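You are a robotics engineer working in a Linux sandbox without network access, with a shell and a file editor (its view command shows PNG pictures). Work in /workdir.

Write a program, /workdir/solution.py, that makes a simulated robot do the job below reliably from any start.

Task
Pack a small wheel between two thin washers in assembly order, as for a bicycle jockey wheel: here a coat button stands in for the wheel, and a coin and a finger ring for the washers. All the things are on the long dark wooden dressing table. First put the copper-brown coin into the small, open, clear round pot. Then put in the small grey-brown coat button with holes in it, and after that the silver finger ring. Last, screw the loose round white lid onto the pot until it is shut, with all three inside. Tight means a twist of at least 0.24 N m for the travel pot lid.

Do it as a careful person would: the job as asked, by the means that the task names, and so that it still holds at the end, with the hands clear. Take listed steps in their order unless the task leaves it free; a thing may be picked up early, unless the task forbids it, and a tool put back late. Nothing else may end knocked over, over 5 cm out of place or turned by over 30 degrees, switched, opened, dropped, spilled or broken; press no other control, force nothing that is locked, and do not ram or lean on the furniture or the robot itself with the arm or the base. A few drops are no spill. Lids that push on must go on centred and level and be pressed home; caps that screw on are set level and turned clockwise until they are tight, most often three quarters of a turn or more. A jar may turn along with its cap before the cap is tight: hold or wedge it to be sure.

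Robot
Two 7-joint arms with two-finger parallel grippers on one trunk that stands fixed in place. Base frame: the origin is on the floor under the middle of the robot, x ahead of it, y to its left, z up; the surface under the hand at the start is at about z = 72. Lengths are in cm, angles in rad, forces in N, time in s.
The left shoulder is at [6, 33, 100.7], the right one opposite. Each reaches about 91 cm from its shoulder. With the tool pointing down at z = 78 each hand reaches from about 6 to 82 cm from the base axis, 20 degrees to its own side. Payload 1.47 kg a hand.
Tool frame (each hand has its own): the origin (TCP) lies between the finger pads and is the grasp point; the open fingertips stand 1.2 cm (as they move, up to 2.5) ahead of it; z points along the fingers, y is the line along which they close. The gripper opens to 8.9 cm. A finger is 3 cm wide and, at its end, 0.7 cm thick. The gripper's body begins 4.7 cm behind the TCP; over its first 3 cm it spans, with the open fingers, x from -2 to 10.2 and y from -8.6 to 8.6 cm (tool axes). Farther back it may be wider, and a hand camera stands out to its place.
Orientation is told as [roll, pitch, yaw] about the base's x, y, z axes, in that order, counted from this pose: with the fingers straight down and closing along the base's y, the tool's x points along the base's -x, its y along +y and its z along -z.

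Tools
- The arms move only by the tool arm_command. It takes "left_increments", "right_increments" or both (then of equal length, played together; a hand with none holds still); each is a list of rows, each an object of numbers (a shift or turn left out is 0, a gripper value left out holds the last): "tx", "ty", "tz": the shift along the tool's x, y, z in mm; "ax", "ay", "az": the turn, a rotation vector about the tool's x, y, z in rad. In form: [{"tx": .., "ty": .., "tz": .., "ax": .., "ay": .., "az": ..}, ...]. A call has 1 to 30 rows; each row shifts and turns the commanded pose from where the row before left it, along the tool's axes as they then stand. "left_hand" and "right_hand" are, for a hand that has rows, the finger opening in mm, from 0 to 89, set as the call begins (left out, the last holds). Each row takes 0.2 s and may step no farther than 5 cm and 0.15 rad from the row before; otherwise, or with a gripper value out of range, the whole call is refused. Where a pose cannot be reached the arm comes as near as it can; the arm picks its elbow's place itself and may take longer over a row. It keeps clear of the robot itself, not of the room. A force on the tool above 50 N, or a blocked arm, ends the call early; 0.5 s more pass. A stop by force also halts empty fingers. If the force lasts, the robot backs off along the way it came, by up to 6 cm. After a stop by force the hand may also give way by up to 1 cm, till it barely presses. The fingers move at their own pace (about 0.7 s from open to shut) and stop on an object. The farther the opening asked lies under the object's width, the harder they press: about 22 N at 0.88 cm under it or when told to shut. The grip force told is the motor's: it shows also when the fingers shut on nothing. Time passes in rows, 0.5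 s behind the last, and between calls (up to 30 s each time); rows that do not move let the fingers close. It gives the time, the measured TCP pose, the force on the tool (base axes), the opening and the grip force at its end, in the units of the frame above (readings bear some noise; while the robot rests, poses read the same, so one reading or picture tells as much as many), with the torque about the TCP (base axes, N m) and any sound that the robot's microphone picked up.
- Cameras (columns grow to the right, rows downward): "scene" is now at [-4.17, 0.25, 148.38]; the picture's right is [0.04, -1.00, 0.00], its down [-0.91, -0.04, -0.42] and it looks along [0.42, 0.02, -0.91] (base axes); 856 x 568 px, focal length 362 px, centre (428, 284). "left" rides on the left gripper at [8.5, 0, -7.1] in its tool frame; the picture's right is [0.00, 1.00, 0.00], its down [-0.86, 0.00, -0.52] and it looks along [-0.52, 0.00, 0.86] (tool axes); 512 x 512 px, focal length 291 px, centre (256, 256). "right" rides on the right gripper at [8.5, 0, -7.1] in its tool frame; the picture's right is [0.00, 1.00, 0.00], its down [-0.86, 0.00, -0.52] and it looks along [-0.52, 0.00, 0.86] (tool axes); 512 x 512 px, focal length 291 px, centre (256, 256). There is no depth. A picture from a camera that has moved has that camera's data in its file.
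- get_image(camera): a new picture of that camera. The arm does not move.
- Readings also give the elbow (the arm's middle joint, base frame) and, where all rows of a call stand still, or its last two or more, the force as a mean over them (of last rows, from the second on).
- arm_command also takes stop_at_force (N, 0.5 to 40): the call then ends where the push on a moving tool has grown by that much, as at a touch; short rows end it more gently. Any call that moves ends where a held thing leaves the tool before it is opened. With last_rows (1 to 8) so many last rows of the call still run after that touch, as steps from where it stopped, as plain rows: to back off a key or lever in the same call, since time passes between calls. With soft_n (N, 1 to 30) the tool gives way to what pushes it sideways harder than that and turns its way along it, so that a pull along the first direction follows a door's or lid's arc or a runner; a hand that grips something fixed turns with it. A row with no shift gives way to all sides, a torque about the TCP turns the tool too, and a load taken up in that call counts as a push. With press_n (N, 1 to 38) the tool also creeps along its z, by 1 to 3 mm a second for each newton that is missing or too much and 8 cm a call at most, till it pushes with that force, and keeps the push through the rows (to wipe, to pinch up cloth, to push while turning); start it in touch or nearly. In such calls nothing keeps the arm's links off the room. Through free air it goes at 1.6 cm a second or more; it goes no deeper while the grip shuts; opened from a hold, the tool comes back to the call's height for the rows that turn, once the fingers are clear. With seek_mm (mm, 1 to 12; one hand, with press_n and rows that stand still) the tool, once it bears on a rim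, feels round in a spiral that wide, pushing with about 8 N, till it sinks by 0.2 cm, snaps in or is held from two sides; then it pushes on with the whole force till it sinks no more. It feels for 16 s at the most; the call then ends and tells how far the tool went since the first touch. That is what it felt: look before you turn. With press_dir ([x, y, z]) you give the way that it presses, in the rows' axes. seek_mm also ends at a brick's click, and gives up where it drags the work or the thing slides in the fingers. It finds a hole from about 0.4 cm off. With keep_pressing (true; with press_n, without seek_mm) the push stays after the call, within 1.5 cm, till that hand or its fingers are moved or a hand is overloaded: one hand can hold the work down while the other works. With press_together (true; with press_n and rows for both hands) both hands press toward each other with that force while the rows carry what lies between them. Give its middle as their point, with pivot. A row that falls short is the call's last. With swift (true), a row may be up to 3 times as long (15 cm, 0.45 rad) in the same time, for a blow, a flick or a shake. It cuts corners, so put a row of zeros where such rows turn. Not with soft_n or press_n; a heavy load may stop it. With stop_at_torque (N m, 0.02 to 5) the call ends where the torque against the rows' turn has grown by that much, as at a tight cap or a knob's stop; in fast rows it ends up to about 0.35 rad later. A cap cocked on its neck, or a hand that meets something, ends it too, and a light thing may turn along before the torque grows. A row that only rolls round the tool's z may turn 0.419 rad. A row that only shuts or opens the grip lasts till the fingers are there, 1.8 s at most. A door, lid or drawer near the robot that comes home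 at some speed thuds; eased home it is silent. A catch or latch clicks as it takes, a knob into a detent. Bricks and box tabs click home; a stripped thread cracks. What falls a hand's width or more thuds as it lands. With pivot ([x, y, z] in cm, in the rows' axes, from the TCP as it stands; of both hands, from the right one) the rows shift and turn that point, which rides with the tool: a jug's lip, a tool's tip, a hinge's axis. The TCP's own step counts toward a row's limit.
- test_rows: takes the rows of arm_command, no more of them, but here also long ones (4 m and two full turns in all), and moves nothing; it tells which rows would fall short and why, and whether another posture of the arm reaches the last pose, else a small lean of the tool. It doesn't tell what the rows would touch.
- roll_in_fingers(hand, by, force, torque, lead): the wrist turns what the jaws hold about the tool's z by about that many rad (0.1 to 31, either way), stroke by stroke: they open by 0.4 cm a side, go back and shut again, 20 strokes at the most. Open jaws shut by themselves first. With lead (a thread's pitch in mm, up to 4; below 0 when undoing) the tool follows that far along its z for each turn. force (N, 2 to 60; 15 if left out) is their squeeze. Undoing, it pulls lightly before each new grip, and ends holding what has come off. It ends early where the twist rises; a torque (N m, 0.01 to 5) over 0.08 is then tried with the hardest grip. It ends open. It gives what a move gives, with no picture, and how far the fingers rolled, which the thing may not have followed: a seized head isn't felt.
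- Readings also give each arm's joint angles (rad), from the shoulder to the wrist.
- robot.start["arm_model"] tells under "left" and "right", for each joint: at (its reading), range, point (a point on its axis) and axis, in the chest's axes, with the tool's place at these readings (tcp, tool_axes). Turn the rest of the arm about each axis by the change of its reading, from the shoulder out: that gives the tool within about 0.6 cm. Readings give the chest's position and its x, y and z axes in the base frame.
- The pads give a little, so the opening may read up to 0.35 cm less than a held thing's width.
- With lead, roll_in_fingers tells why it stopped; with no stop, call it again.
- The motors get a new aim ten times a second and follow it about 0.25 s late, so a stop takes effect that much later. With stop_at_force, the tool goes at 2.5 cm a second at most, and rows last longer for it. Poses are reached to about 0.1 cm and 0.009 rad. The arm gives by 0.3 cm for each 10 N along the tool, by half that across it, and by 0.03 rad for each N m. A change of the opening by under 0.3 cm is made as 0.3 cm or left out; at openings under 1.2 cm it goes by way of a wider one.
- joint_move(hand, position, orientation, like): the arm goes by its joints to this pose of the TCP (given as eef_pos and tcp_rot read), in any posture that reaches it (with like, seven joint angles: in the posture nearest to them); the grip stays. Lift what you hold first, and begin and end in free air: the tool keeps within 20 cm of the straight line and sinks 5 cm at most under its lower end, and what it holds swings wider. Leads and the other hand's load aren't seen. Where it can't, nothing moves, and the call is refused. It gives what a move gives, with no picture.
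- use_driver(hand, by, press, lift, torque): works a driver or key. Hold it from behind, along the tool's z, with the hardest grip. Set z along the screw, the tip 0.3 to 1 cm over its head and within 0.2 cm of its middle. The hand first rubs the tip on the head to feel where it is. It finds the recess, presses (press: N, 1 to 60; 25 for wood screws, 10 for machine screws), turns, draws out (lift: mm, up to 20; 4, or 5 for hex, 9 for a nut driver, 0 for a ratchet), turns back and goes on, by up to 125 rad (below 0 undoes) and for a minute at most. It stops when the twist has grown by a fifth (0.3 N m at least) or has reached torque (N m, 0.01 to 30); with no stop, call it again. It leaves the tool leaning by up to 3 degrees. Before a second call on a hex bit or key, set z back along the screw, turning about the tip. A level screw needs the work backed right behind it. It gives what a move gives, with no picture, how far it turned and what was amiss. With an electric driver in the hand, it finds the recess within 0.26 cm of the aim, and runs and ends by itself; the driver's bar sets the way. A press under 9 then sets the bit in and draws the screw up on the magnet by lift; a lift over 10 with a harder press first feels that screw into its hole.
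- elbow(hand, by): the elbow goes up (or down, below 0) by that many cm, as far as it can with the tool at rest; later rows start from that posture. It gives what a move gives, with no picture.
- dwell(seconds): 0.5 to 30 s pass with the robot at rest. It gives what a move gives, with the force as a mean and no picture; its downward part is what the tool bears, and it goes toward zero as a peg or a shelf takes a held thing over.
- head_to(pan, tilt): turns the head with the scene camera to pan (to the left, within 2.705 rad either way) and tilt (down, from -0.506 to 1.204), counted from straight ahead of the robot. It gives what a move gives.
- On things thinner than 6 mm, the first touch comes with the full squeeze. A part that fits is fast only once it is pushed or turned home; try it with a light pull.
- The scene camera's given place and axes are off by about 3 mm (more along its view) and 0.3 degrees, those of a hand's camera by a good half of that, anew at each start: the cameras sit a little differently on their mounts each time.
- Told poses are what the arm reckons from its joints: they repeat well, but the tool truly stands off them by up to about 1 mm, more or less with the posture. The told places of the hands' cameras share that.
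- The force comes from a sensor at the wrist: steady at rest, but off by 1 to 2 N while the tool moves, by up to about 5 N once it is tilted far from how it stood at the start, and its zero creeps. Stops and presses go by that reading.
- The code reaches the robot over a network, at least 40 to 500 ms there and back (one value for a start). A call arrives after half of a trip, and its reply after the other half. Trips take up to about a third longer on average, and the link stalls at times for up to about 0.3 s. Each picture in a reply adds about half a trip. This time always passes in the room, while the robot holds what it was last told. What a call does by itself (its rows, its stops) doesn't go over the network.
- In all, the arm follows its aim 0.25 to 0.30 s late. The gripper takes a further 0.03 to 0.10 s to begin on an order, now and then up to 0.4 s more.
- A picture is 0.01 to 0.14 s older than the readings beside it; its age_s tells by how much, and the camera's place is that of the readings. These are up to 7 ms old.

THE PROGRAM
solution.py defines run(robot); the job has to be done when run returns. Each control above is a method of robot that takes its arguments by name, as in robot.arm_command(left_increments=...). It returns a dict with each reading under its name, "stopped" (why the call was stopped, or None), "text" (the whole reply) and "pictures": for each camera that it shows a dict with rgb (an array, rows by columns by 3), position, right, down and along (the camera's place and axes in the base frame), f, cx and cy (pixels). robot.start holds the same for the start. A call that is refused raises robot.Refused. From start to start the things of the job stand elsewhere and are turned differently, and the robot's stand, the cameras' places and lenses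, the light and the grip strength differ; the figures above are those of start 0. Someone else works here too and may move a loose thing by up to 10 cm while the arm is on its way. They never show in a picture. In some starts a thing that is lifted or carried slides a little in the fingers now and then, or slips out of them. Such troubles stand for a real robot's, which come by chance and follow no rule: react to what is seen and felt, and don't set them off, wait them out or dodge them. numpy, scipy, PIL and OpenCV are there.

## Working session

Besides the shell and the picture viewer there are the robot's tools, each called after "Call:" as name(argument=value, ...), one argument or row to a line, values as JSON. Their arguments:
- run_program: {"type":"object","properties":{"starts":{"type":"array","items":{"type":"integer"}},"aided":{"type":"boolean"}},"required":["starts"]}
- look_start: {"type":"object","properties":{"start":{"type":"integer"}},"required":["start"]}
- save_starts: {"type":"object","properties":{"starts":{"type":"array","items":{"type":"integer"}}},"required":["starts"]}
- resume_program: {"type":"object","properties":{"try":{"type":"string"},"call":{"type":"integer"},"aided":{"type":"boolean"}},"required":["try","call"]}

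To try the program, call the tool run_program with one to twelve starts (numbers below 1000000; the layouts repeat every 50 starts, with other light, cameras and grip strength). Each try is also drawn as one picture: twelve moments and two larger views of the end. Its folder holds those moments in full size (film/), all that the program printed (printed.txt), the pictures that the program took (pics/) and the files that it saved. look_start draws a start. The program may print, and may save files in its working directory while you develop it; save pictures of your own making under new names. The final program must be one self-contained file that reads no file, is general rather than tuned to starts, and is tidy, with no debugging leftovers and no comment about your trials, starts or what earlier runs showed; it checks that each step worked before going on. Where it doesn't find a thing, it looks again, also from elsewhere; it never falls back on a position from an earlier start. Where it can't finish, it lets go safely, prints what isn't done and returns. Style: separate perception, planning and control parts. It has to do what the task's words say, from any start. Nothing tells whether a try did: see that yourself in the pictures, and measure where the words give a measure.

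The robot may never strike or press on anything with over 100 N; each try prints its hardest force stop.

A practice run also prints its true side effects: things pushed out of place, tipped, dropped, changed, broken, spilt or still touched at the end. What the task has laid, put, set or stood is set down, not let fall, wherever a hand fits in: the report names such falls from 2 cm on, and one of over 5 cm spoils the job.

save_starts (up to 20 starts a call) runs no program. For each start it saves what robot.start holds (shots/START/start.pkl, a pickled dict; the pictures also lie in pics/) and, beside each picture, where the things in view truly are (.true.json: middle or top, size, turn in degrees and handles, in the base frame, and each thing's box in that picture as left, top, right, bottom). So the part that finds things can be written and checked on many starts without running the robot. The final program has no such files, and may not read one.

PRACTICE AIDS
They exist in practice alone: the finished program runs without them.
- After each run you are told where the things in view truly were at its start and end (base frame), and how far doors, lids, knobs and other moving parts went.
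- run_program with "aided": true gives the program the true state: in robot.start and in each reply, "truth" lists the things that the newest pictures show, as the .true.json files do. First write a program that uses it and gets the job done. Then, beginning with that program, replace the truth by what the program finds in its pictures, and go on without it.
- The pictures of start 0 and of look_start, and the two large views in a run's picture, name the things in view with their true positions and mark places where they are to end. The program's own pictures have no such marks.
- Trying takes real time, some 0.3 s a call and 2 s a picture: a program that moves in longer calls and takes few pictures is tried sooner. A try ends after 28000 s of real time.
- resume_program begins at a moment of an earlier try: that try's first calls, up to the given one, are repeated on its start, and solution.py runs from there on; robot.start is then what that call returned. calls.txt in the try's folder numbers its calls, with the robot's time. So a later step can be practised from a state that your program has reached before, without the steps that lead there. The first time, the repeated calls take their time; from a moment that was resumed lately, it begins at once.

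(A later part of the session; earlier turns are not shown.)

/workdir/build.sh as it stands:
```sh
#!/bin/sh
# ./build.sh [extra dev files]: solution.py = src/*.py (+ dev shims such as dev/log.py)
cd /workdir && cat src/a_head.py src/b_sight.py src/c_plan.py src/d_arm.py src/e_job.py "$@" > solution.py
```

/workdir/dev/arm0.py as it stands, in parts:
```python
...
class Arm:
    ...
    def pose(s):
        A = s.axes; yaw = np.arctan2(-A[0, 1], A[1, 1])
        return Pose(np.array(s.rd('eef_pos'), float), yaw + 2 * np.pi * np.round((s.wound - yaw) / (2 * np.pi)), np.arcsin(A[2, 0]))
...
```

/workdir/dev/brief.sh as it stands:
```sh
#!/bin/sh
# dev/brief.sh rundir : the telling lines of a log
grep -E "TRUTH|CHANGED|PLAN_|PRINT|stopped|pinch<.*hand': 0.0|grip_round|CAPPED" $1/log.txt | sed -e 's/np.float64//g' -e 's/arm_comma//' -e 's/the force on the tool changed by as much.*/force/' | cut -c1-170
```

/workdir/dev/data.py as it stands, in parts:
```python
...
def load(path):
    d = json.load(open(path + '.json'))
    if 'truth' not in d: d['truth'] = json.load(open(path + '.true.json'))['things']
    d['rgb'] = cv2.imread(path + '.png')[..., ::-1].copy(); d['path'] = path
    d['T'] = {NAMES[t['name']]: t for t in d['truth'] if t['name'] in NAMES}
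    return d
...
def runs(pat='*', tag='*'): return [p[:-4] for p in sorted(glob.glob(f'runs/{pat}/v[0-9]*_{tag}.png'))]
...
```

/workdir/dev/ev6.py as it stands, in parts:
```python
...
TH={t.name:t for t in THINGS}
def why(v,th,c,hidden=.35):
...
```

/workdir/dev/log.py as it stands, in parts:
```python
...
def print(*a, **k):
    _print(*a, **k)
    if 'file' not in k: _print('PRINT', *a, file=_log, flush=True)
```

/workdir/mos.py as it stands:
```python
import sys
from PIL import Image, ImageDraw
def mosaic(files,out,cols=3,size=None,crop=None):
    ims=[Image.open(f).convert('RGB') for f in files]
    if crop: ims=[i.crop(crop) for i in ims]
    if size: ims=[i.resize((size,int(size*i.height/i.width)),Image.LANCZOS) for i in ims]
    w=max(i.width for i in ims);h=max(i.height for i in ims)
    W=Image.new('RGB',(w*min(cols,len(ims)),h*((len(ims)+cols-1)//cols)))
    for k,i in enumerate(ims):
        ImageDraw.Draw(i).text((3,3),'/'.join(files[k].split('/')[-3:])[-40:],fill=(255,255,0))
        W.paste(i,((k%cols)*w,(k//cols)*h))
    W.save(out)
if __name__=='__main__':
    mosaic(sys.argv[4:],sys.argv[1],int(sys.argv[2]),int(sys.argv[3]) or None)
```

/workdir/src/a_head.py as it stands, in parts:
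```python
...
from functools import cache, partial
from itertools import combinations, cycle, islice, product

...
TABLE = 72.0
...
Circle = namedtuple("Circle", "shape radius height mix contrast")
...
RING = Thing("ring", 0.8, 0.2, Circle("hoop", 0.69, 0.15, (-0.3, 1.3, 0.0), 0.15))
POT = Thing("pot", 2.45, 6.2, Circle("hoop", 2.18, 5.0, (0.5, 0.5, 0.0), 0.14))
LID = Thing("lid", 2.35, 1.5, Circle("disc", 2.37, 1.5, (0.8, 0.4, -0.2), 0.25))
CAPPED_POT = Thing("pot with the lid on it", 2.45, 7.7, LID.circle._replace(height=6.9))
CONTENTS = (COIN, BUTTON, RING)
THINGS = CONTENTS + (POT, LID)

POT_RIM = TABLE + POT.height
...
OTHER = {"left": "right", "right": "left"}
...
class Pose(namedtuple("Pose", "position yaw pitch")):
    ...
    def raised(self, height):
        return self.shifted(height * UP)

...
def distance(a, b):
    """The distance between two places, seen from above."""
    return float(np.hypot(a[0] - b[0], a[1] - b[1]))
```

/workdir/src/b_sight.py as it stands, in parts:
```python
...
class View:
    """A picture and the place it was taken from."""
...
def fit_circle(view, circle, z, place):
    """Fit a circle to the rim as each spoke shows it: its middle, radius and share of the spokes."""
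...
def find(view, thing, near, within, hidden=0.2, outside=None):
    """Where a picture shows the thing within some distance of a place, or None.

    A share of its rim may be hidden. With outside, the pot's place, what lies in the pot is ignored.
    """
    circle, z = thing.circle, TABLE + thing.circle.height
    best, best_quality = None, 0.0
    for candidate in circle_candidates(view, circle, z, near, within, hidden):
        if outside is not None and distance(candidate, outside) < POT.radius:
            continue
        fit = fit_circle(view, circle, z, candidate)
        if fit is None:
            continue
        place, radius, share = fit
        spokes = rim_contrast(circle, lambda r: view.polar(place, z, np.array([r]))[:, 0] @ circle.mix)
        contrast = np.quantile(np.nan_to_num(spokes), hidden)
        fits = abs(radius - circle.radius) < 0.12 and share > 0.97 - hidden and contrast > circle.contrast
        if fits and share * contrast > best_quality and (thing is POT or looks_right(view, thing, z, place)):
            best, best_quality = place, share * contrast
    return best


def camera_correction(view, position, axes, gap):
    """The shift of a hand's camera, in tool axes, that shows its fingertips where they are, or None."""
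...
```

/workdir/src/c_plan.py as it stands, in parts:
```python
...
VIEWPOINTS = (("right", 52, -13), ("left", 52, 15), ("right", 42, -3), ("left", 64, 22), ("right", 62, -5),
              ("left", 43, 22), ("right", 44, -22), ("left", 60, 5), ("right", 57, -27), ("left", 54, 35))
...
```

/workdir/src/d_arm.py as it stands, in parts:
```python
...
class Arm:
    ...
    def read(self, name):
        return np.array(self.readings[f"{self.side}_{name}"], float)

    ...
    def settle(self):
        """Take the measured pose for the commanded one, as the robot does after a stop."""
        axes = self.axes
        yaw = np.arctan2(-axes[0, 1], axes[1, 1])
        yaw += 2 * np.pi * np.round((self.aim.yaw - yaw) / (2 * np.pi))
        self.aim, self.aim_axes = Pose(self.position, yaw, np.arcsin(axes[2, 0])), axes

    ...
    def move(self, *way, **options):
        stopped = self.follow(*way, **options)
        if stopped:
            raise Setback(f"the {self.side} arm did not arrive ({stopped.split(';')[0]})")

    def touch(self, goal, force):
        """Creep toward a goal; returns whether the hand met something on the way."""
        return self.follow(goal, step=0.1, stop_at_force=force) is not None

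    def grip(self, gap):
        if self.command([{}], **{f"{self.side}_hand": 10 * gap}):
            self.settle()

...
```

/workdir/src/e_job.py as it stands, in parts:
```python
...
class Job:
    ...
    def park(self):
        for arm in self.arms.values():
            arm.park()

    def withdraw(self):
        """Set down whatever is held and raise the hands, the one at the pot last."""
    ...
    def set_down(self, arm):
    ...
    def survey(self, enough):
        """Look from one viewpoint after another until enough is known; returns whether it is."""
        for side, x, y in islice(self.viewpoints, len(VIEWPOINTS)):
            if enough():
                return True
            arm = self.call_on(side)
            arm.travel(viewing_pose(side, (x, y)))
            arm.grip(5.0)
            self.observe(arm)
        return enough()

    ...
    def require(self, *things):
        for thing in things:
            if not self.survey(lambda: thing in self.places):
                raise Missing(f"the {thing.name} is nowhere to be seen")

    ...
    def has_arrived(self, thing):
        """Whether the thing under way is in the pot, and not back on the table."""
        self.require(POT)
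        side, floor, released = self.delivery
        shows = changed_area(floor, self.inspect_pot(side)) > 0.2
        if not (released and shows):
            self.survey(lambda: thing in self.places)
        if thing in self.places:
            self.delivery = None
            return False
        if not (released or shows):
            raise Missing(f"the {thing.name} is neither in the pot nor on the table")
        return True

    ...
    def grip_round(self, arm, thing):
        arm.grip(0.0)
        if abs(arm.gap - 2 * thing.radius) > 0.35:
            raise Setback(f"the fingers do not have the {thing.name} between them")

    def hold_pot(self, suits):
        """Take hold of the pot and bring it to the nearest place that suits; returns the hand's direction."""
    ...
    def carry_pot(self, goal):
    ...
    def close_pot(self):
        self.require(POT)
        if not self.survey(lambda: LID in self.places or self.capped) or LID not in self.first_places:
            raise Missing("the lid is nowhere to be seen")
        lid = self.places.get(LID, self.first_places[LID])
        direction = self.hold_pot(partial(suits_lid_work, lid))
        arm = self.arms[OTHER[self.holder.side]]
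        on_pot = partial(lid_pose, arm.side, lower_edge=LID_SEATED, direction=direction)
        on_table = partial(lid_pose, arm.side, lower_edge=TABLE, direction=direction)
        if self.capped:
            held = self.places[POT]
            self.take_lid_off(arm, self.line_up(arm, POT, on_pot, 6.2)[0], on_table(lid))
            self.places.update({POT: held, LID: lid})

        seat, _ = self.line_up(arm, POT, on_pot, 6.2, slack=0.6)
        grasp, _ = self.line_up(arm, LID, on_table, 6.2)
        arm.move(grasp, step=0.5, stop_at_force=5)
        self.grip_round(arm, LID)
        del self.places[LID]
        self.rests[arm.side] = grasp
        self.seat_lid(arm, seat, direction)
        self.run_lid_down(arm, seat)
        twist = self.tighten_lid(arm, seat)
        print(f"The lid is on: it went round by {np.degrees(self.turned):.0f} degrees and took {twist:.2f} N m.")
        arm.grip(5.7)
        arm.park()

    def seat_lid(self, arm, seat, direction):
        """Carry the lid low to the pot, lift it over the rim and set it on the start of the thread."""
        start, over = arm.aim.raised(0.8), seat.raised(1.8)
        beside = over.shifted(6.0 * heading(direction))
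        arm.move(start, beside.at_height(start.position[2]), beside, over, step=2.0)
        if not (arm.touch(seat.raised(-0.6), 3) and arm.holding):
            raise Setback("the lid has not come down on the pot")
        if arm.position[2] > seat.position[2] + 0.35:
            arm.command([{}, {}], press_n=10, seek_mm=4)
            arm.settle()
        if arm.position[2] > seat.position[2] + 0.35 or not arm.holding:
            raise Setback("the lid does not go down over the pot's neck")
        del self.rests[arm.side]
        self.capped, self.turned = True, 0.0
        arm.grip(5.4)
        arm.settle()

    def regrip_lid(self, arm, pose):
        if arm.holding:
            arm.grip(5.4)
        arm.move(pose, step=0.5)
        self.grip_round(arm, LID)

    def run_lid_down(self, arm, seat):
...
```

```bash
cd /workdir && awk '/PLAN_HOLD/{f=1} f' runs/021_start9/log.txt | grep -v "get_image\|PIC" | sed -e 's/arm_comma//' | cut -c1-160 | sed -n '10,56p'; grep -i -A3 "seek" runs/021_start9/calls.txt | cut -c1-400 | head
```

```text
     saw pot [53.41, 4.63] [0.01, 0.03] 
     saw lid [60.0, -7.95] [0.0, 0.05] 
240 hold_pot<close_pot l  2  [52.66, 4.99, 89.97] g5.0 F[0.0, 0.2, 0.5] M-0.04  
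243 hold_pot<close_pot l joint_mov   [52.91, 6.75, 92.06] g5.0 F[-0.3, 0.4, 0.3] M0.01  
244 hold_pot<close_pot l  1 {'left_hand': 70.0} [52.94, 6.78, 92.04] g7.0 F[0.0, 0.5, 0.2] M-0.02  
246 hold_pot<close_pot l  3  [52.96, 6.77, 82.96] g7.0 F[0.0, 0.1, 0.0] M0.0  
250 hold_pot<close_pot l  16 {'stop_at_force': 5} [52.92, 6.76, 74.89] g7.0 F[0.1, 0.3, 0.4] M-0.02  
252 grip_round<hold_pot l  1 {'left_hand': 0.0} [52.9, 6.76, 74.92] g4.79 F[-0.1, 0.3, 0.4] M-0.01  
256 line_up<close_pot r joint_mov   [53.45, 4.63, 91.99] g4.96 F[-0.1, 0.2, -0.3] M0.0  
257 line_up<close_pot r  1 {'right_hand': 62.0} [53.41, 4.6, 92.0] g6.15 F[0.4, -0.2, -0.4] M0.0  
    CAMERA_CORRECTION [-0.    0.19  0.03]
     saw pot [53.37, 4.42] [-0.03, -0.18] 
259 line_up<close_pot r  2  [53.37, 4.38, 87.14] g6.15 F[0.6, 0.2, -0.2] M0.0  
    CAMERA_CORRECTION [-0.    0.17  0.09]
     saw pot [53.39, 4.41] [-0.01, -0.19] 
261 line_up<close_pot r  1  [53.41, 4.41, 90.04] g6.15 F[0.4, 0.2, -0.1] M0.0  
263 line_up<close_pot r joint_mov   [59.93, -7.84, 91.9] g6.15 F[0.1, -0.2, -0.5] M0.0  
265 line_up<close_pot r  1 {'right_hand': 62.0} [60.04, -7.95, 91.99] g6.15 F[0.4, 0.1, -0.4] M0.0  
    CAMERA_CORRECTION [-0.    0.19  0.11]
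     saw pot [53.46, 4.29] [0.06, -0.31] 
     saw lid [59.93, -8.06] [-0.07, -0.06] 
267 line_up<close_pot r  3  [59.95, -8.02, 81.95] g6.15 F[0.1, 0.1, -0.1] M0.0  
    CAMERA_CORRECTION [-0.    0.16 -0.14]
     saw pot [53.56, 4.17] [0.16, -0.43] 
     saw lid [59.98, -8.08] [-0.02, -0.08] 
272 close_pot r  15 {'stop_at_force': 5} [59.93, -8.05, 74.84] g6.15 F[0.3, -0.1, -0.4] M0.0  
274 grip_round<close_pot r  1 {'right_hand': 0.0} [59.91, -8.07, 74.82] g4.73 F[0.1, -0.1, -0.5] M0.0  
   TRUTH lid [60.0, -8.0, 72.8] -> [53.4, 4.4, 79.9] tilt 0
277 seat_lid<close_pot r  13  [53.37, 4.35, 81.92] g4.73 F[0.6, -0.1, -0.5] M-0.01  
280 seat_lid<close_pot r  24 {'stop_at_force': 3} [53.36, 4.4, 81.01] g4.73 F[0.7, 0.0, 0.2] M0.0 stopped in row 13 (right hand): the force on the tool changed 
299 seat_lid<close_pot r  2 {'press_n': 10, 'seek_mm': 4} [53.39, 4.42, 80.15] g4.73 F[-0.7, 2.8, 5.6] M-0.06  
300 seat_lid<close_pot r  1 {'right_hand': 54.0} [53.36, 4.45, 80.15] g5.44 F[0.1, 0.1, -0.3] M0.0  
302 regrip_lid<run_lid_down r  3  [53.35, 4.07, 79.53] g5.44 F[0.0, 0.3, 0.0] M-0.01  
304 grip_round<regrip_lid r  1 {'right_hand': 0.0} [53.46, 4.08, 79.63] g4.67 F[2.9, 0.6, 1.4] M-0.01  
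307 run_lid_down<close_pot r  11 {'stop_at_torque': 0.15} [53.35, 4.08, 79.56] g4.67 F[0.5, 0.6, 3.4] M0.05  
308 regrip_lid<run_lid_down r  1 {'right_hand': 54.0} [53.39, 4.04, 79.45] g5.41 F[0.2, 0.2, -0.3] M0.0  
310 regrip_lid<run_lid_down r  5  [53.41, 4.02, 79.6] g5.41 F[0.5, 0.4, 0.1] M-0.01  
312 grip_round<regrip_lid r  1 {'right_hand': 0.0} [53.47, 4.05, 79.66] g4.73 F[3.1, 1.5, 0.7] M-0.03  
315 run_lid_down<close_pot r  11 {'stop_at_torque': 0.15} [53.35, 4.06, 79.62] g4.73 F[0.4, 0.6, 2.1] M0.04  
317 regrip_lid<run_lid_down r  1 {'right_hand': 54.0} [53.39, 3.97, 79.43] g5.41 F[0.3, -0.1, 0.2] M-0.01  
319 regrip_lid<run_lid_down r  5  [53.39, 4.08, 79.6] g5.41 F[0.4, 0.1, -0.2] M-0.01  
320 grip_round<regrip_lid r  1 {'right_hand': 0.0} [53.44, 4.03, 79.66] g4.67 F[2.8, 1.6, -0.4] M-0.03  
324 run_lid_down<close_pot r  11 {'stop_at_torque': 0.15} [53.35, 4.09, 79.61] g4.67 F[0.6, 2.0, 2.6] M0.04  
325 regrip_lid<run_lid_down r  1 {'right_hand': 54.0} [53.38, 4.06, 79.48] g5.41 F[0.0, 0.1, -0.3] M-0.01  
327 regrip_lid<run_lid_down r  5  [53.43, 4.06, 79.71] g5.41 F[0.7, 0.0, 0.0] M-0.01  
329 grip_round<regrip_lid r  1 {'right_hand': 0.0} [53.47, 4.09, 79.75] g4.67 F[3.1, 0.9, 1.8] M-0.03  
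332 run_lid_down<close_pot r  11 {'stop_at_torque': 0.15} [53.33, 4.1, 79.72] g4.67 F[1.1, 1.1, 3.5] M0.04  
```

```bash
cd /workdir && python3 mos.py /tmp/m.png 3 400 runs/021_start17/v42*.png runs/021_start17/v43*.png runs/021_start9/v39*.png runs/021_start9/v06*.png runs/021_start9/v35*.png runs/021_start17/v3[67]*.png
```

```text
(no output)
```

View /tmp/m.png

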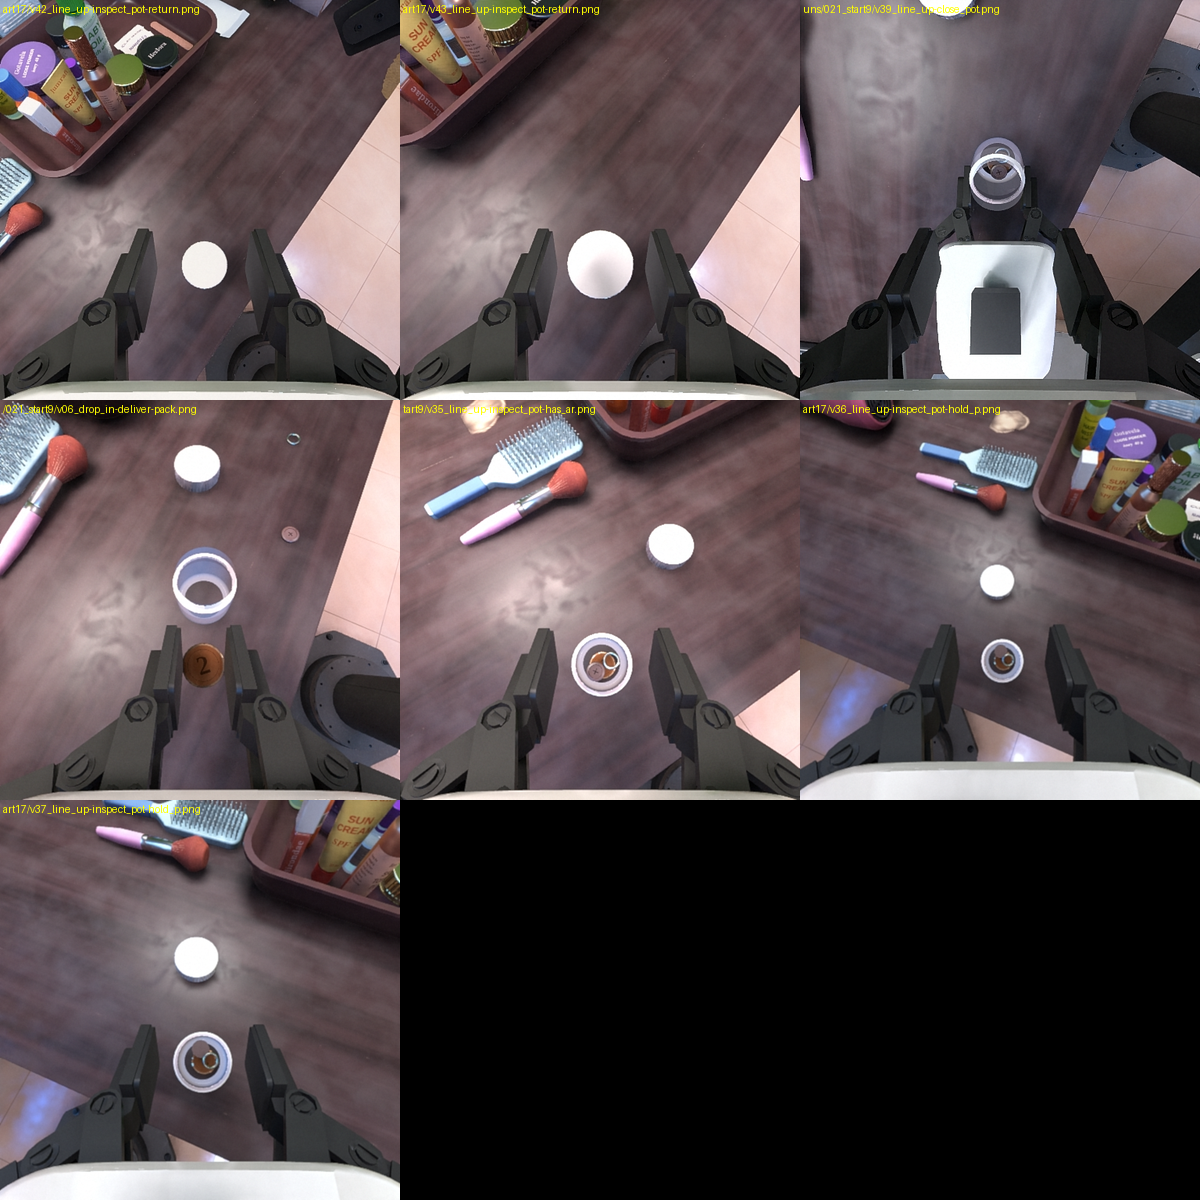

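```bash
cd /workdir
cat dev/data.py | head -40; cat dev/ev6.py | head -50
```

```text
import json, glob, numpy as np, cv2, os
NAMES = {'coin': 'coin', 'coat button': 'button', 'finger ring': 'ring', 'travel pot': 'pot', 'travel pot lid': 'lid'}
def load(path):
    d = json.load(open(path + '.json'))
    if 'truth' not in d: d['truth'] = json.load(open(path + '.true.json'))['things']
    d['rgb'] = cv2.imread(path + '.png')[..., ::-1].copy(); d['path'] = path
    d['T'] = {NAMES[t['name']]: t for t in d['truth'] if t['name'] in NAMES}
    return d
def starts(): return [p[:-4] for s in sorted(os.listdir('shots'), key=int) for p in sorted(glob.glob(f'shots/{s}/pics/000_*.png')) if 'scene' not in p]
def runs(pat='*', tag='*'): return [p[:-4] for p in sorted(glob.glob(f'runs/{pat}/v[0-9]*_{tag}.png'))]
def top(d, xy, z, half, n):
    g = np.linspace(-half, half, n); X, Y = np.meshgrid(g, g)
    P = np.stack([xy[0] - Y, xy[1] - X, np.full_like(X, z)], -1) - d['position']; w = P @ np.array(d['along'])
    u = d['cx'] - .5 + d['f'] * (P @ np.array(d['right'])) / w; v = d['cy'] - .5 + d['f'] * (P @ np.array(d['down'])) / w
    return cv2.remap(d['rgb'], u.astype('f4'), v.astype('f4'), cv2.INTER_CUBIC)
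def sheet(name, ims, cols):
    ims = list(ims) + [np.zeros_like(ims[0])] * (-len(ims) % cols)
    cv2.imwrite(name, np.vstack([np.hstack(ims[i:i + cols]) for i in range(0, len(ims), cols)])[..., ::-1])
import sys; sys.path.insert(0,'dev')
from data import *
exec(open('src/a_head.py').read()+open('src/b_sight.py').read())
import warnings; warnings.simplefilter('ignore')
np.set_printoptions(precision=2,suppress=True,linewidth=200)
TH={t.name:t for t in THINGS}
def why(v,th,c,hidden=.35):
    circle=th.circle; z=TABLE+circle.height; o=[]
    cs=circle_candidates(v,circle,z,c[:2]+.7,2,hidden)
    for cand in [x for x in cs if distance(x,c)<.8][:2] or [c[:2]]:
        fit=fit_circle(v,circle,z,cand)
        if fit is None: o.append('nofit'); continue
        place,radius,share=fit
        sp=rim_contrast(circle, lambda r: v.polar(place, z, np.array([r]))[:, 0] @ circle.mix)
        o.append(f"n{len(cs)} e{(place-c[:2]).round(2)} r{radius:.2f} sh{share:.2f} c{np.quantile(np.nan_to_num(sp),hidden):.2f} lr{looks_right(v,th,z,place)}")
    return o
if __name__=='__main__':
  ims=[]
  for p in runs('015*'):
    d=load(p); v=View(d)
    if 'hold' in p or p[-2:]=='_l' or 'over_' in p: continue
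    for k,t in d['T'].items():
        th=TH[k]; c=np.array(t['centre']); z=TABLE+th.circle.height
        if t['foot_top_z'][0]>72.1 or np.isnan(v.polar(c,z,np.array([th.radius*1.3]))).any() or distance(c,v.origin)>.55*(v.origin[2]-z): continue
        s=find(v,th,c[:2]+.7,2,.35)
        if s is None or 'in_' in p and k=='pot': print(p[5:],k,s is not None,round(v.origin[2]-z),why(v,th,c))
        if 'in_' in p and k=='pot': ims.append(top(d,c,z,3.2,260))
  sheet('/tmp/m.png',ims,6)
```

```bash
cd /workdir && cat > dev/ev8.py <<'EOF'
# height and radius of each circle: regress the sighting errors on the slant of the view (with the run's own camera correction)
import sys; sys.path.insert(0,'dev')
from ev6 import *
rows={k:[] for k in TH}
for run in sorted(sum((glob.glob('runs/'+p) for p in sys.argv[1:]),[])):
    cor={'left':[],'right':[]}; ds=[load(p[:-4]) for p in sorted(glob.glob(run+'/v[0-9]*.png'))]
    ds=[d for d in ds if 'tcp' in d and 'side' in d]
    for d in ds:
        if 3.3<d['gap']<6.5:
            c=camera_correction(View(d),np.array(d['tcp']),np.array(d['axes']),d['gap'])
            if c is not None: cor[d['side']].append(c)
    for d in ds:
        if not cor[d['side']]: continue
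        v=View(d,np.array(d['axes'])@np.median(cor[d['side']],axis=0))
        for k,t in d['T'].items():
            th=TH[k]; c=np.array(t['centre'])
            if t['foot_top_z'][0]>72.1: continue
            s=find(v,th,c[:2],1.0,.35)
            if s is None: continue
            z=TABLE+th.circle.height; h=v.origin[2]-z
            r=fit_circle(v,th.circle,z,s)[1]
            rows[k].append((*(s-c[:2]),*((v.origin[:2]-c[:2])/h),r,h))
for k,r in rows.items():
    r=np.array(r); 
    if not len(r): continue
    for lo,hi in ((0,.3),(.3,.6),(.6,1),(1,3)):
        sl=np.hypot(r[:,2],r[:,3]); m=(sl>=lo)&(sl<hi)
        if m.sum()<2: continue
        e=r[m,:2]; s=r[m,2:4]; dz=(e*s).sum()/(s*s).sum()
        print(k,(lo,hi),m.sum(),'lower by %.2f'%dz,'rms %.3f -> %.3f'%(np.sqrt((e**2).sum(1).mean()),np.sqrt(((e-dz*s)**2).sum(1).mean())),'r %.2f+-%.2f'%(r[m,4].mean(),r[m,4].std()))
EOF
python3 dev/ev8.py '021*' '019*' '020*'
python3 - <<'EOF'
import sys; sys.path.insert(0,'/workdir/dev')
import os; os.chdir('/workdir')
from ev6 import *
for p in runs('021*','*return*')[:6]:
    d=load(p); v=View(d); c=np.array(d['T']['lid']['centre']); print(p[5:20],c,d['T']['lid']['foot_top_z'],round(v.origin[2]),why(v,CAPPED_POT,c))
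EOF
```

```text
coin (0, 0.3) 9 lower by 0.16 rms 0.071 -> 0.068 r 1.22+-0.01
coin (0.3, 0.6) 2 lower by 0.64 rms 0.284 -> 0.066 r 1.18+-0.02
coin (0.6, 1) 4 lower by 0.25 rms 0.394 -> 0.322 r 1.15+-0.03
button (0, 0.3) 5 lower by 0.21 rms 0.068 -> 0.064 r 0.85+-0.01
button (0.3, 0.6) 17 lower by 0.18 rms 0.149 -> 0.129 r 0.85+-0.01
button (0.6, 1) 9 lower by 0.00 rms 0.226 -> 0.226 r 0.87+-0.02
button (1, 3) 2 lower by -0.03 rms 0.070 -> 0.044 r 0.88+-0.00
ring (0, 0.3) 13 lower by -0.11 rms 0.083 -> 0.082 r 0.69+-0.01
ring (0.3, 0.6) 6 lower by 0.11 rms 0.216 -> 0.209 r 0.69+-0.01
ring (0.6, 1) 12 lower by -0.06 rms 0.127 -> 0.118 r 0.69+-0.01
pot (0, 0.3) 42 lower by 0.34 rms 0.059 -> 0.057 r 2.19+-0.02
pot (0.3, 0.6) 20 lower by 0.37 rms 0.179 -> 0.073 r 2.16+-0.03
pot (0.6, 1) 9 lower by 0.40 rms 0.316 -> 0.122 r 2.15+-0.02
pot (1, 3) 4 lower by 0.26 rms 0.476 -> 0.042 r 2.17+-0.01
lid (0, 0.3) 3 lower by 0.30 rms 0.188 -> 0.177 r 2.35+-0.02
lid (0.3, 0.6) 47 lower by 0.28 rms 0.183 -> 0.132 r 2.35+-0.03
lid (0.6, 1) 26 lower by 0.09 rms 0.117 -> 0.097 r 2.37+-0.03
021_start17/v42 [ 45.3 -17.6  77.8] [77.1, 78.6] 103 ['n1 e[-0.32  0.21] r2.32 sh1.00 c0.89 lrTrue']
021_start17/v43 [ 45.3 -17.6  77.8] [77.1, 78.6] 95 ['n1 e[-0.33  0.16] r2.29 sh1.00 c0.84 lrTrue']
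021_start17/v44 [ 45.3 -17.6  77.8] [77.1, 78.6] 102 ['n1 e[ 0.01 -0.17] r2.32 sh0.90 c0.90 lrTrue']
021_start17/v45 [ 45.3 -17.6  77.8] [77.1, 78.6] 103 ['n1 e[-0.33  0.18] r2.32 sh1.00 c0.84 lrTrue']
021_start17/v46 [ 45.3 -17.6  77.8] [77.1, 78.6] 95 ['n1 e[-0.31  0.2 ] r2.28 sh1.00 c0.83 lrTrue']
021_start17/v47 [ 45.3 -17.6  77.8] [77.1, 78.6] 102 ['n0 e[-0.05 -0.24] r2.43 sh0.27 c-0.01 lrFalse']
```

```bash
cd /workdir && python3 - <<'EOF'
import re
def sub(path, a, b):
    s=open(path).read(); assert s.count(a)==1,(path,a,s.count(a)); open(path,'w').write(s.replace(a,b))
sub('src/a_head.py','Circle("hoop", 2.18, 5.0,','Circle("hoop", 2.21, 4.65,')
sub('src/a_head.py','Circle("disc", 2.37, 1.5,','Circle("disc", 2.37, 1.35,')
sub('src/a_head.py','LID.circle._replace(height=6.9)','LID.circle._replace(height=6.6)')
sub('src/a_head.py','THINGS = CONTENTS + (POT, LID)\n','')
sub('src/a_head.py','import combinations, cycle, islice, product','import combinations, cycle, product')
sub('src/b_sight.py','''        fits = abs(radius - circle.radius) < 0.12 and share > 0.97 - hidden and contrast > circle.contrast
''','''        right_size = abs(radius - circle.radius) < 0.08 + 0.04 * circle.radius
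        fits = right_size and share > 0.97 - hidden and contrast > circle.contrast
''')
sub('src/d_arm.py','''    def touch(self, goal, force):''','''    def align(self, pose):
        """Go to a pose in free air, making up for any offset that an earlier contact has left."""
        self.move(pose, step=0.5)
        if np.linalg.norm(self.position - pose.position) > 0.14:
            self.settle()
            self.move(pose, step=0.5)

    def touch(self, goal, force):''')
sub('src/e_job.py','''        for side, x, y in islice(self.viewpoints, len(VIEWPOINTS)):
            if enough():
                return True
''','''        for _ in VIEWPOINTS:
            if enough():
                return True
            side, x, y = next(self.viewpoints)
''')
sub('src/e_job.py','''        arm.grip(5.7)
        arm.park()
''','')
sub('src/e_job.py','''        self.require(POT)
        if self.holder is not None and distance(self.places[POT], self.home) > 0.7:
            self.carry_pot(self.home)
        elif distance(self.places[POT], self.home) > 2.5:
            self.hold_pot(lambda holder, direction, goal: distance(goal, self.home) < 1.0)
        self.withdraw()
''','''        if self.holder is None:
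            self.require(POT)
            if distance(self.places[POT], self.home) > 2.5:
                self.hold_pot(lambda holder, direction, goal: distance(goal, self.home) < 1.0)
        else:
            turner = self.arms[OTHER[self.holder.side]]
            self.set_down(turner)
            turner.park()
            if distance(self.places[POT], self.home) > 0.7:
                self.carry_pot(self.home)
        self.withdraw()
''')
sub('src/e_job.py','''        arm.grip(5.4)
        arm.settle()

''','''        arm.grip(5.7)
        arm.align(seat.raised(0.7))

''')
sub('src/e_job.py','''        arm.move(pose, step=0.5)
        self.grip_round(arm, LID)
''','''        arm.align(pose)
        self.grip_round(arm, LID)
''')
for f in ('dev/ev2.py','dev/ev5.py','dev/ev6.py','dev/ev7.py'):
    s=open(f).read()
    s=s.replace("exec(open('src/a_head.py').read()+open('src/b_sight.py').read())","exec(open('src/a_head.py').read()+open('src/b_sight.py').read()); THINGS=CONTENTS+(POT,LID)")
    open(f,'w').write(s)
EOF
./build.sh dev/log.py && python3 dev/ev8.py '021*' | grep "pot\|lid"
```

```text
pot (0, 0.3) 42 lower by -0.01 rms 0.058 -> 0.058 r 2.22+-0.02
pot (0.3, 0.6) 16 lower by 0.01 rms 0.079 -> 0.079 r 2.19+-0.02
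pot (0.6, 1) 9 lower by 0.05 rms 0.130 -> 0.124 r 2.19+-0.02
pot (1, 3) 2 lower by -0.10 rms 0.155 -> 0.055 r 2.22+-0.02
lid (0, 0.3) 3 lower by 0.15 rms 0.182 -> 0.180 r 2.36+-0.02
lid (0.3, 0.6) 45 lower by 0.14 rms 0.148 -> 0.133 r 2.36+-0.03
lid (0.6, 1) 24 lower by -0.06 rms 0.108 -> 0.100 r 2.38+-0.02
```

Call:
run_program(
  starts=[21,25,0,3,35,10],
  aided=true,
)

```text
start 21: the program ran to its end; ended at 420 s after 287 calls; force stops 0; side effects: none; picture: runs/022_start21/film.png
truly, at the start (base frame, cm): coin middle [58.7, 25.0, 72.1], turned -152.0 degrees; travel pot middle [69.8, 26.9, 75.1], turned 83.0 degrees; coat button middle [58.4, -0.6, 72.2], turned -148.0 degrees; finger ring middle [58.6, -13.8, 72.1], turned 63.0 degrees; travel pot lid middle [65.0, -3.0, 72.7], turned -90.0 degrees; toner cap middle [78.8, -16.6, 84.4], turned -40.0 degrees; coral lip tint cap middle [80.0, -8.7, 80.4], turned -78.0 degrees; toner bottle middle [78.8, -16.6, 79.0], turned -40.0 degrees
truly, at the end (base frame, cm): travel pot middle [70.0, 26.5, 75.1], turned 75.0 degrees; travel pot lid middle [70.0, 26.5, 77.8], turned 8.0 degrees; baby shoe middle [59.1, -66.2, 77.4]; cotton pad box middle [69.2, -59.9, 77.5], turned -90.0 degrees; television power button middle [73.1, -53.0, 75.9], slid to -0.0 (shut 0.0, open 0.2); plastic basket middle [56.0, -71.7, 77.4], turned -103.0 degrees; cloudy pouch middle [80.0, -42.5, 72.6]; toner cap middle [78.8, -16.6, 84.4], turned -40.0 degrees; powder compact lid middle [81.4, -28.7, 73.9], turned to -0.0 degrees (shut 0.0, open 110.0); eye cream jar lid middle [80.6, -21.3, 76.2], turned -90.0 degrees; emery board middle [83.2, -33.9, 72.5], turned 0.0 degrees; toner bottle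 middle [78.8, -16.6, 79.0], turned -40.0 degrees; eye cream jar middle [80.6, -21.3, 74.5], turned -90.0 degrees; hair dryer middle [90.8, 34.3, 75.4], turned 90.0 degrees
truly, parts that move: television power button slides from 0 (shut) to 2 (open) mm: -0 at the start, -0 to -0 on the way, -0 at the end; powder compact lid turns from 0 (shut) to 110 (open) degrees: -0 at the start, -0 to -0 on the way, -0 at the end; top chest drawer slides from 0 (shut) to 328 (open) mm: 0 at the start, 0 to 0 on the way, 0 at the end; hair dryer switch slides from 0 (shut) to 14 (open) mm: -0 at the start, -0 to -0 on the way, -0 at the end; channel up button slides from 0 (shut) to 2 (open) mm: -0 at the start, -0 to -0 on the way, -0 at the end
The coin is in the pot.
Setback in the step 'put the button into the pot': the left arm did not arrive (stopped in row 14 (left hand): the held thing left the tool)
The button is in the pot.
Setback in the step 'put the ring into the pot': the fingers have missed the ring
Setback in the step 'put the ring into the pot': the ring is 8.1 cm from where it was
Setback in the step 'put the ring into the pot': the left arm did not arrive (stopped in row 3 (left hand): the held thing left the tool)
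The ring is in the pot.
The lid is on: it went round by 250 degrees and took 0.41 N m.
The job is done.

start 25: the program ran to its end; ended at 287 s after 207 calls; force stops 0; side effects: none; picture: runs/022_start25/film.png
truly, at the start (base frame, cm): coin middle [47.0, 18.0, 72.1], turned -90.0 degrees; travel pot middle [46.8, 13.4, 75.1], turned -98.0 degrees; coat button middle [49.2, -5.3, 72.2], turned -106.0 degrees; finger ring middle [47.0, -17.0, 72.1], turned -90.0 degrees; travel pot lid middle [55.0, -8.0, 72.7], turned -90.0 degrees; toner cap middle [68.8, -21.6, 84.4], turned -40.0 degrees; coral lip tint cap middle [70.0, -13.7, 80.4], turned -78.0 degrees; toner bottle middle [68.8, -21.6, 79.0], turned -40.0 degrees
truly, at the end (base frame, cm): travel pot middle [46.6, 13.6, 75.1], turned -99.0 degrees; television power button middle [63.1, -58.0, 75.9], slid to -0.0 (shut 0.0, open 0.2); travel pot lid middle [46.6, 13.6, 77.8], turned 9.0 degrees; toner cap middle [68.8, -21.6, 84.4], turned -40.0 degrees; cotton pad box middle [59.2, -64.9, 77.5], turned -90.0 degrees; powder compact lid middle [71.4, -33.7, 73.9], turned to -0.0 degrees (shut 0.0, open 110.0); cloudy pouch middle [70.0, -47.5, 72.6]; eye cream jar lid middle [70.6, -26.3, 76.2], turned -90.0 degrees; powder compact middle [71.4, -33.7, 72.9], turned -90.0 degrees; toner bottle middle [68.8, -21.6, 79.0], turned -40.0 degrees; eye cream jar middle [70.6, -26.3, 74.5], turned -90.0 degrees; emery board middle [73.2, -38.9, 72.5], turned 0.0 degrees; baby oil cap middle [77.4, -26.7, 83.7], turned -82.0 degrees; television remote middle [74.5, 48.5, 72.8], turned -90.0 degrees; violet perfume cap middle [74.0, -21.3, 78.8], turned -40.0 degrees; sponge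 middle [70.0, 60.0, 73.6]
truly, parts that move: hair dryer switch slides from 0 (shut) to 14 (open) mm: -0 at the start, -0 to -0 on the way, -0 at the end; powder compact lid turns from 0 (shut) to 110 (open) degrees: -0 at the start, -0 to -0 on the way, -0 at the end; top chest drawer slides from 0 (shut) to 328 (open) mm: 0 at the start, 0 to 0 on the way, 0 at the end; channel down button slides from 0 (shut) to 2 (open) mm: -0 at the start, -0 to -0 on the way, -0 at the end; middle chest drawer slides from 0 (shut) to 328 (open) mm: 0 at the start, 0 to 0 on the way, 0 at the end; television power button slides from 0 (shut) to 2 (open) mm: -0 at the start, -0 to -0 on the way, -0 at the end
The coin is in the pot.
The button is in the pot.
Setback in the step 'put the ring into the pot': the fingers have missed the ring
Setback in the step 'put the ring into the pot': the ring is 9.0 cm from where it was
The ring is in the pot.
The lid is on: it went round by 248 degrees and took 0.40 N m.
The job is done.

start 0: the program ran to its end; ended at 274 s after 195 calls; force stops 0; side effects: none; picture: runs/022_start0/film.png
truly, at the start (base frame, cm): coin middle [47.0, 18.0, 72.1], turned -90.0 degrees; travel pot middle [40.4, -5.1, 75.1], turned -92.0 degrees; coat button middle [49.0, -6.9, 72.2], turned 59.0 degrees; finger ring middle [48.2, -18.9, 72.1], turned 26.0 degrees; toner cap middle [68.8, -21.6, 84.4], turned -40.0 degrees; travel pot lid middle [55.0, -8.0, 72.7], turned -90.0 degrees; powder brush middle [67.3, 3.3, 73.2], turned -32.0 degrees; toner bottle middle [68.8, -21.6, 79.0], turned -40.0 degrees; coral lip tint cap middle [70.0, -13.7, 80.4], turned -78.0 degrees
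truly, at the end (base frame, cm): coin middle [39.9, -5.9, 72.5], turned -150.0 degrees; travel pot middle [40.0, -5.1, 75.1], turned -93.0 degrees; television power button middle [63.1, -58.0, 75.9], slid to -0.0 (shut 0.0, open 0.2); toner cap middle [68.8, -21.6, 84.4], turned -40.0 degrees; cotton pad box middle [59.2, -64.9, 77.5], turned -90.0 degrees; powder compact lid middle [71.3, -33.7, 73.9], turned to -0.0 degrees (shut 0.0, open 110.0); cloudy pouch middle [70.0, -47.5, 72.6]; eye cream jar lid middle [70.6, -26.3, 76.2], turned -90.0 degrees; powder compact middle [71.4, -33.7, 72.9], turned -90.0 degrees; toner bottle middle [68.8, -21.6, 79.0], turned -40.0 degrees; eye cream jar middle [70.6, -26.3, 74.5], turned -90.0 degrees; emery board middle [73.2, -38.9, 72.5], turned 0.0 degrees; baby oil cap middle [77.4, -26.7, 83.7], turned -82.0 degrees; television remote middle [74.5, 48.5, 72.8], turned -90.0 degrees; violet perfume cap middle [74.0, -21.3, 78.8], turned -40.0 degrees; sponge middle [70.0, 60.0, 73.6]
truly, parts that move: channel down button slides from 0 (shut) to 2 (open) mm: -0 at the start, -0 to -0 on the way, -0 at the end; channel up button slides from 0 (shut) to 2 (open) mm: -0 at the start, -0 to -0 on the way, -0 at the end; hair dryer switch slides from 0 (shut) to 14 (open) mm: -0 at the start, -0 to -0 on the way, -0 at the end; television power button slides from 0 (shut) to 2 (open) mm: -0 at the start, -0 to -0 on the way, -0 at the end; powder compact lid turns from 0 (shut) to 110 (open) degrees: -0 at the start, -0 to -0 on the way, -0 at the end; top chest drawer slides from 0 (shut) to 328 (open) mm: 0 at the start, 0 to 0 on the way, 0 at the end
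The coin is in the pot.
The button is in the pot.
The ring is in the pot.
The lid is on: it went round by 251 degrees and took 0.39 N m.
The job is done.

start 3: the program ran to its end; ended at 374 s after 229 calls; force stops 0; side effects: none; picture: runs/022_start3/film.png
truly, at the start (base frame, cm): coin middle [51.2, 18.8, 72.1], turned 21.0 degrees; travel pot middle [65.0, 9.7, 75.1], turned -92.0 degrees; coat button middle [54.5, -4.8, 72.2], turned 35.0 degrees; finger ring middle [52.0, -17.0, 72.1], turned -90.0 degrees; toner cap middle [73.8, -21.6, 84.4], turned -40.0 degrees; travel pot lid middle [60.0, -8.0, 72.7], turned -90.0 degrees; coral lip tint cap middle [75.0, -13.7, 80.4], turned -78.0 degrees; toner bottle middle [73.8, -21.6, 79.0], turned -40.0 degrees; sun cream tube middle [76.2, -18.1, 77.9], turned 105.0 degrees
truly, at the end (base frame, cm): coin middle [64.8, 10.0, 72.5], turned 1.0 degrees; travel pot middle [64.9, 9.7, 75.1], turned -91.0 degrees; television power button middle [68.1, -58.0, 75.9], slid to -0.0 (shut 0.0, open 0.2); toner cap middle [73.8, -21.6, 84.4], turned -40.0 degrees; cotton pad box middle [64.2, -64.9, 77.5], turned -90.0 degrees; cloudy pouch middle [75.0, -47.5, 72.6]; powder compact lid middle [76.3, -33.7, 73.9], turned to -0.0 degrees (shut 0.0, open 110.0); eye cream jar lid middle [75.6, -26.3, 76.2], turned -90.0 degrees; toner bottle middle [73.8, -21.6, 79.0], turned -40.0 degrees; powder compact middle [76.4, -33.7, 72.9], turned -90.0 degrees; eye cream jar middle [75.6, -26.3, 74.5], turned -90.0 degrees; channel down button middle [77.5, 48.5, 73.7], slid to -0.0 (shut 0.0, open 0.2); emery board middle [78.2, -38.9, 72.5], turned 0.0 degrees; travel pot lid middle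 [64.9, 9.7, 77.8], turned 7.0 degrees; television remote middle [79.5, 48.5, 72.8], turned -90.0 degrees; baby oil cap middle [82.4, -26.7, 83.7], turned -82.0 degrees
truly, parts that move: channel down button slides from 0 (shut) to 2 (open) mm: -0 at the start, -0 to -0 on the way, -0 at the end; channel up button slides from 0 (shut) to 2 (open) mm: -0 at the start, -0 to -0 on the way, -0 at the end; television power button slides from 0 (shut) to 2 (open) mm: -0 at the start, -0 to -0 on the way, -0 at the end; powder compact lid turns from 0 (shut) to 110 (open) degrees: -0 at the start, -0 to -0 on the way, -0 at the end; top chest drawer slides from 0 (shut) to 328 (open) mm: 0 at the start, 0 to 0 on the way, 0 at the end; hair mist bottle button slides from 0 (shut) to 5 (open) mm: -0 at the start, -0 to -0 on the way, -0 at the end; hair dryer switch slides from 0 (shut) to 14 (open) mm: -0 at the start, -0 to -0 on the way, -0 at the end
The coin is in the pot.
Setback in the step 'put the button into the pot': the left arm did not arrive (stopped in row 1 (left hand): the held thing left the tool)
The button is in the pot.
The ring is in the pot.
The lid is on: it went round by 251 degrees and took 0.43 N m.
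The job is done.

start 35: the program ran to its end; ended at 510 s after 327 calls; force stops 0; side effects: none; picture: runs/022_start35/film.png
truly, at the start (base frame, cm): coin middle [57.3, 24.3, 72.1], turned 98.0 degrees; travel pot middle [73.3, 22.9, 75.1], turned 169.0 degrees; coat button middle [53.9, -0.9, 72.2], turned -156.0 degrees; finger ring middle [55.7, -13.0, 72.1], turned 38.0 degrees; travel pot lid middle [65.0, -3.0, 72.7], turned -90.0 degrees; powder brush middle [77.3, 8.3, 73.2], turned -32.0 degrees
truly, at the end (base frame, cm): travel pot middle [73.8, 22.1, 75.1], turned 162.0 degrees; baby shoe middle [59.1, -66.2, 77.4]; cotton pad box middle [69.2, -59.9, 77.5], turned -90.0 degrees; travel pot lid middle [73.8, 22.1, 77.8], turned 3.0 degrees; plastic basket middle [56.0, -71.7, 77.4], turned -103.0 degrees; cloudy pouch middle [80.0, -42.5, 72.6]; toner cap middle [78.8, -16.6, 84.4], turned -40.0 degrees; powder compact lid middle [81.4, -28.7, 73.9], turned to -0.0 degrees (shut 0.0, open 110.0); body scrub tube middle [53.8, -78.0, 78.2], turned -171.0 degrees; eye cream jar lid middle [80.6, -21.3, 76.2], turned -90.0 degrees; face mist bottle button middle [58.0, -79.9, 84.8], slid to -0.0 (shut 0.0, open 0.5); emery board middle [83.2, -33.9, 72.5], turned 0.0 degrees; face mist bottle cap middle [58.0, -79.9, 84.3], turned 30.0 degrees; toner bottle middle [78.8, -16.6, 79.0], turned -40.0 degrees; eye cream jar middle [80.6, -21.3, 74.5], turned -90.0 degrees; face mist bottle middle [58.0, -79.9, 77.9], turned 30.0 degrees
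truly, parts that move: television power button slides from 0 (shut) to 2 (open) mm: -0 at the start, -0 to -0 on the way, -0 at the end; powder compact lid turns from 0 (shut) to 110 (open) degrees: -0 at the start, -0 to -0 on the way, -0 at the end; top chest drawer slides from 0 (shut) to 328 (open) mm: 0 at the start, 0 to 0 on the way, 0 at the end; hair dryer switch slides from 0 (shut) to 14 (open) mm: -0 at the start, -0 to -0 on the way, -0 at the end; middle chest drawer slides from 0 (shut) to 328 (open) mm: 0 at the start, 0 to 0 on the way, 0 at the end; face mist bottle button slides from 0 (shut) to 5 (open) mm: -0 at the start, -0 to -0 on the way, -0 at the end
The coin is in the pot.
The button is in the pot.
Setback in the step 'put the ring into the pot': the left arm did not arrive (stopped in row 8 (left hand): the held thing left the tool)
Setback in the step 'put the ring into the pot': the fingers have missed the ring
Setback in the step 'put the ring into the pot': the ring is not seen where it was
Setback in the step 'put the ring into the pot': the fingers have missed the ring
Setback in letting go: the left arm did not arrive (stopped in row 3 (left hand): the held thing left the tool)
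Setback in the step 'put the ring into the pot': the left arm did not arrive (stopped in row 6 (left hand): the held thing left the tool)
Setback in the step 'put the ring into the pot': the left arm did not arrive (stopped in row 6 (left hand): the held thing left the tool)
The ring is in the pot.
The lid is on: it went round by 251 degrees and took 0.44 N m.
The job is done.

start 10: the program ran to its end; ended at 277 s after 213 calls; force stops 0; side effects: none; picture: runs/022_start10/film.png
truly, at the start (base frame, cm): coin middle [47.3, 12.3, 72.1], turned 23.0 degrees; travel pot middle [44.2, -11.9, 75.1], turned -70.0 degrees; coat button middle [49.6, -8.8, 72.2], turned 98.0 degrees; finger ring middle [47.8, -23.7, 72.1], turned -137.0 degrees; toner cap middle [68.8, -26.6, 84.4], turned -40.0 degrees; toner bottle middle [68.8, -26.6, 79.0], turned -40.0 degrees; eye cream jar lid middle [70.6, -31.3, 76.2], turned -90.0 degrees; coral lip tint cap middle [70.0, -18.7, 80.4], turned -78.0 degrees; travel pot lid middle [55.0, -13.0, 72.7], turned -90.0 degrees; baby oil cap middle [77.4, -31.7, 83.7], turned -82.0 degrees; sun cream tube middle [71.2, -23.1, 77.9], turned 105.0 degrees; violet perfume cap middle [74.0, -26.3, 78.8], turned -40.0 degrees; eye cream jar middle [70.6, -31.3, 74.5], turned -90.0 degrees; powder compact lid middle [71.4, -38.7, 73.9], turned to -0.0 degrees (shut 0.0, open 110.0); powder compact middle [71.4, -38.7, 72.9], turned -90.0 degrees; coral lip tint middle [70.0, -18.7, 75.8], turned -78.0 degrees
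truly, at the end (base frame, cm): coin middle [44.3, -12.6, 72.5], turned -15.0 degrees; travel pot middle [44.2, -12.0, 75.1], turned -74.0 degrees; toner cap middle [68.8, -26.6, 84.4], turned -40.0 degrees; toner bottle middle [68.8, -26.6, 79.0], turned -40.0 degrees; eye cream jar lid middle [70.6, -31.3, 76.2], turned -90.0 degrees; powder compact lid middle [71.4, -38.7, 73.9], turned to -0.0 degrees (shut 0.0, open 110.0); travel pot lid middle [44.2, -12.0, 77.8], turned 7.0 degrees; eye cream jar middle [70.6, -31.3, 74.5], turned -90.0 degrees; powder compact middle [71.4, -38.7, 72.9], turned -90.0 degrees; channel down button middle [72.5, 43.5, 73.7], slid to -0.0 (shut 0.0, open 0.2); television power button middle [63.1, -63.0, 75.9], slid to -0.0 (shut 0.0, open 0.2); cloudy pouch middle [70.0, -52.5, 72.6]; baby oil cap middle [77.4, -31.7, 83.7], turned -82.0 degrees; sun cream tube middle [71.2, -23.1, 77.9], turned 105.0 degrees; emery board middle [73.2, -43.9, 72.5], turned 0.0 degrees; violet perfume cap middle [74.0, -26.3, 78.8], turned -40.0 degrees
truly, parts that move: powder compact lid turns from 0 (shut) to 110 (open) degrees: -0 at the start, -0 to -0 on the way, -0 at the end; channel down button slides from 0 (shut) to 2 (open) mm: -0 at the start, -0 to -0 on the way, -0 at the end; channel up button slides from 0 (shut) to 2 (open) mm: -0 at the start, -0 to -0 on the way, -0 at the end; standby button slides from 0 (shut) to 2 (open) mm: -0 at the start, -0 to -0 on the way, -0 at the end; television power button slides from 0 (shut) to 2 (open) mm: -0 at the start, -0 to -0 on the way, -0 at the end; top chest drawer slides from 0 (shut) to 328 (open) mm: 0 at the start, 0 to 0 on the way, 0 at the end; hair dryer switch slides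 from 0 (shut) to 14 (open) mm: -0 at the start, -0 to -0 on the way, -0 at the end; hair mist bottle button slides from 0 (shut) to 5 (open) mm: -0 at the start, -0 to -0 on the way, -0 at the end
The coin is in the pot.
The button is in the pot.
The ring is in the pot.
The lid is on: it went round by 250 degrees and took 0.40 N m.
The job is done.
```

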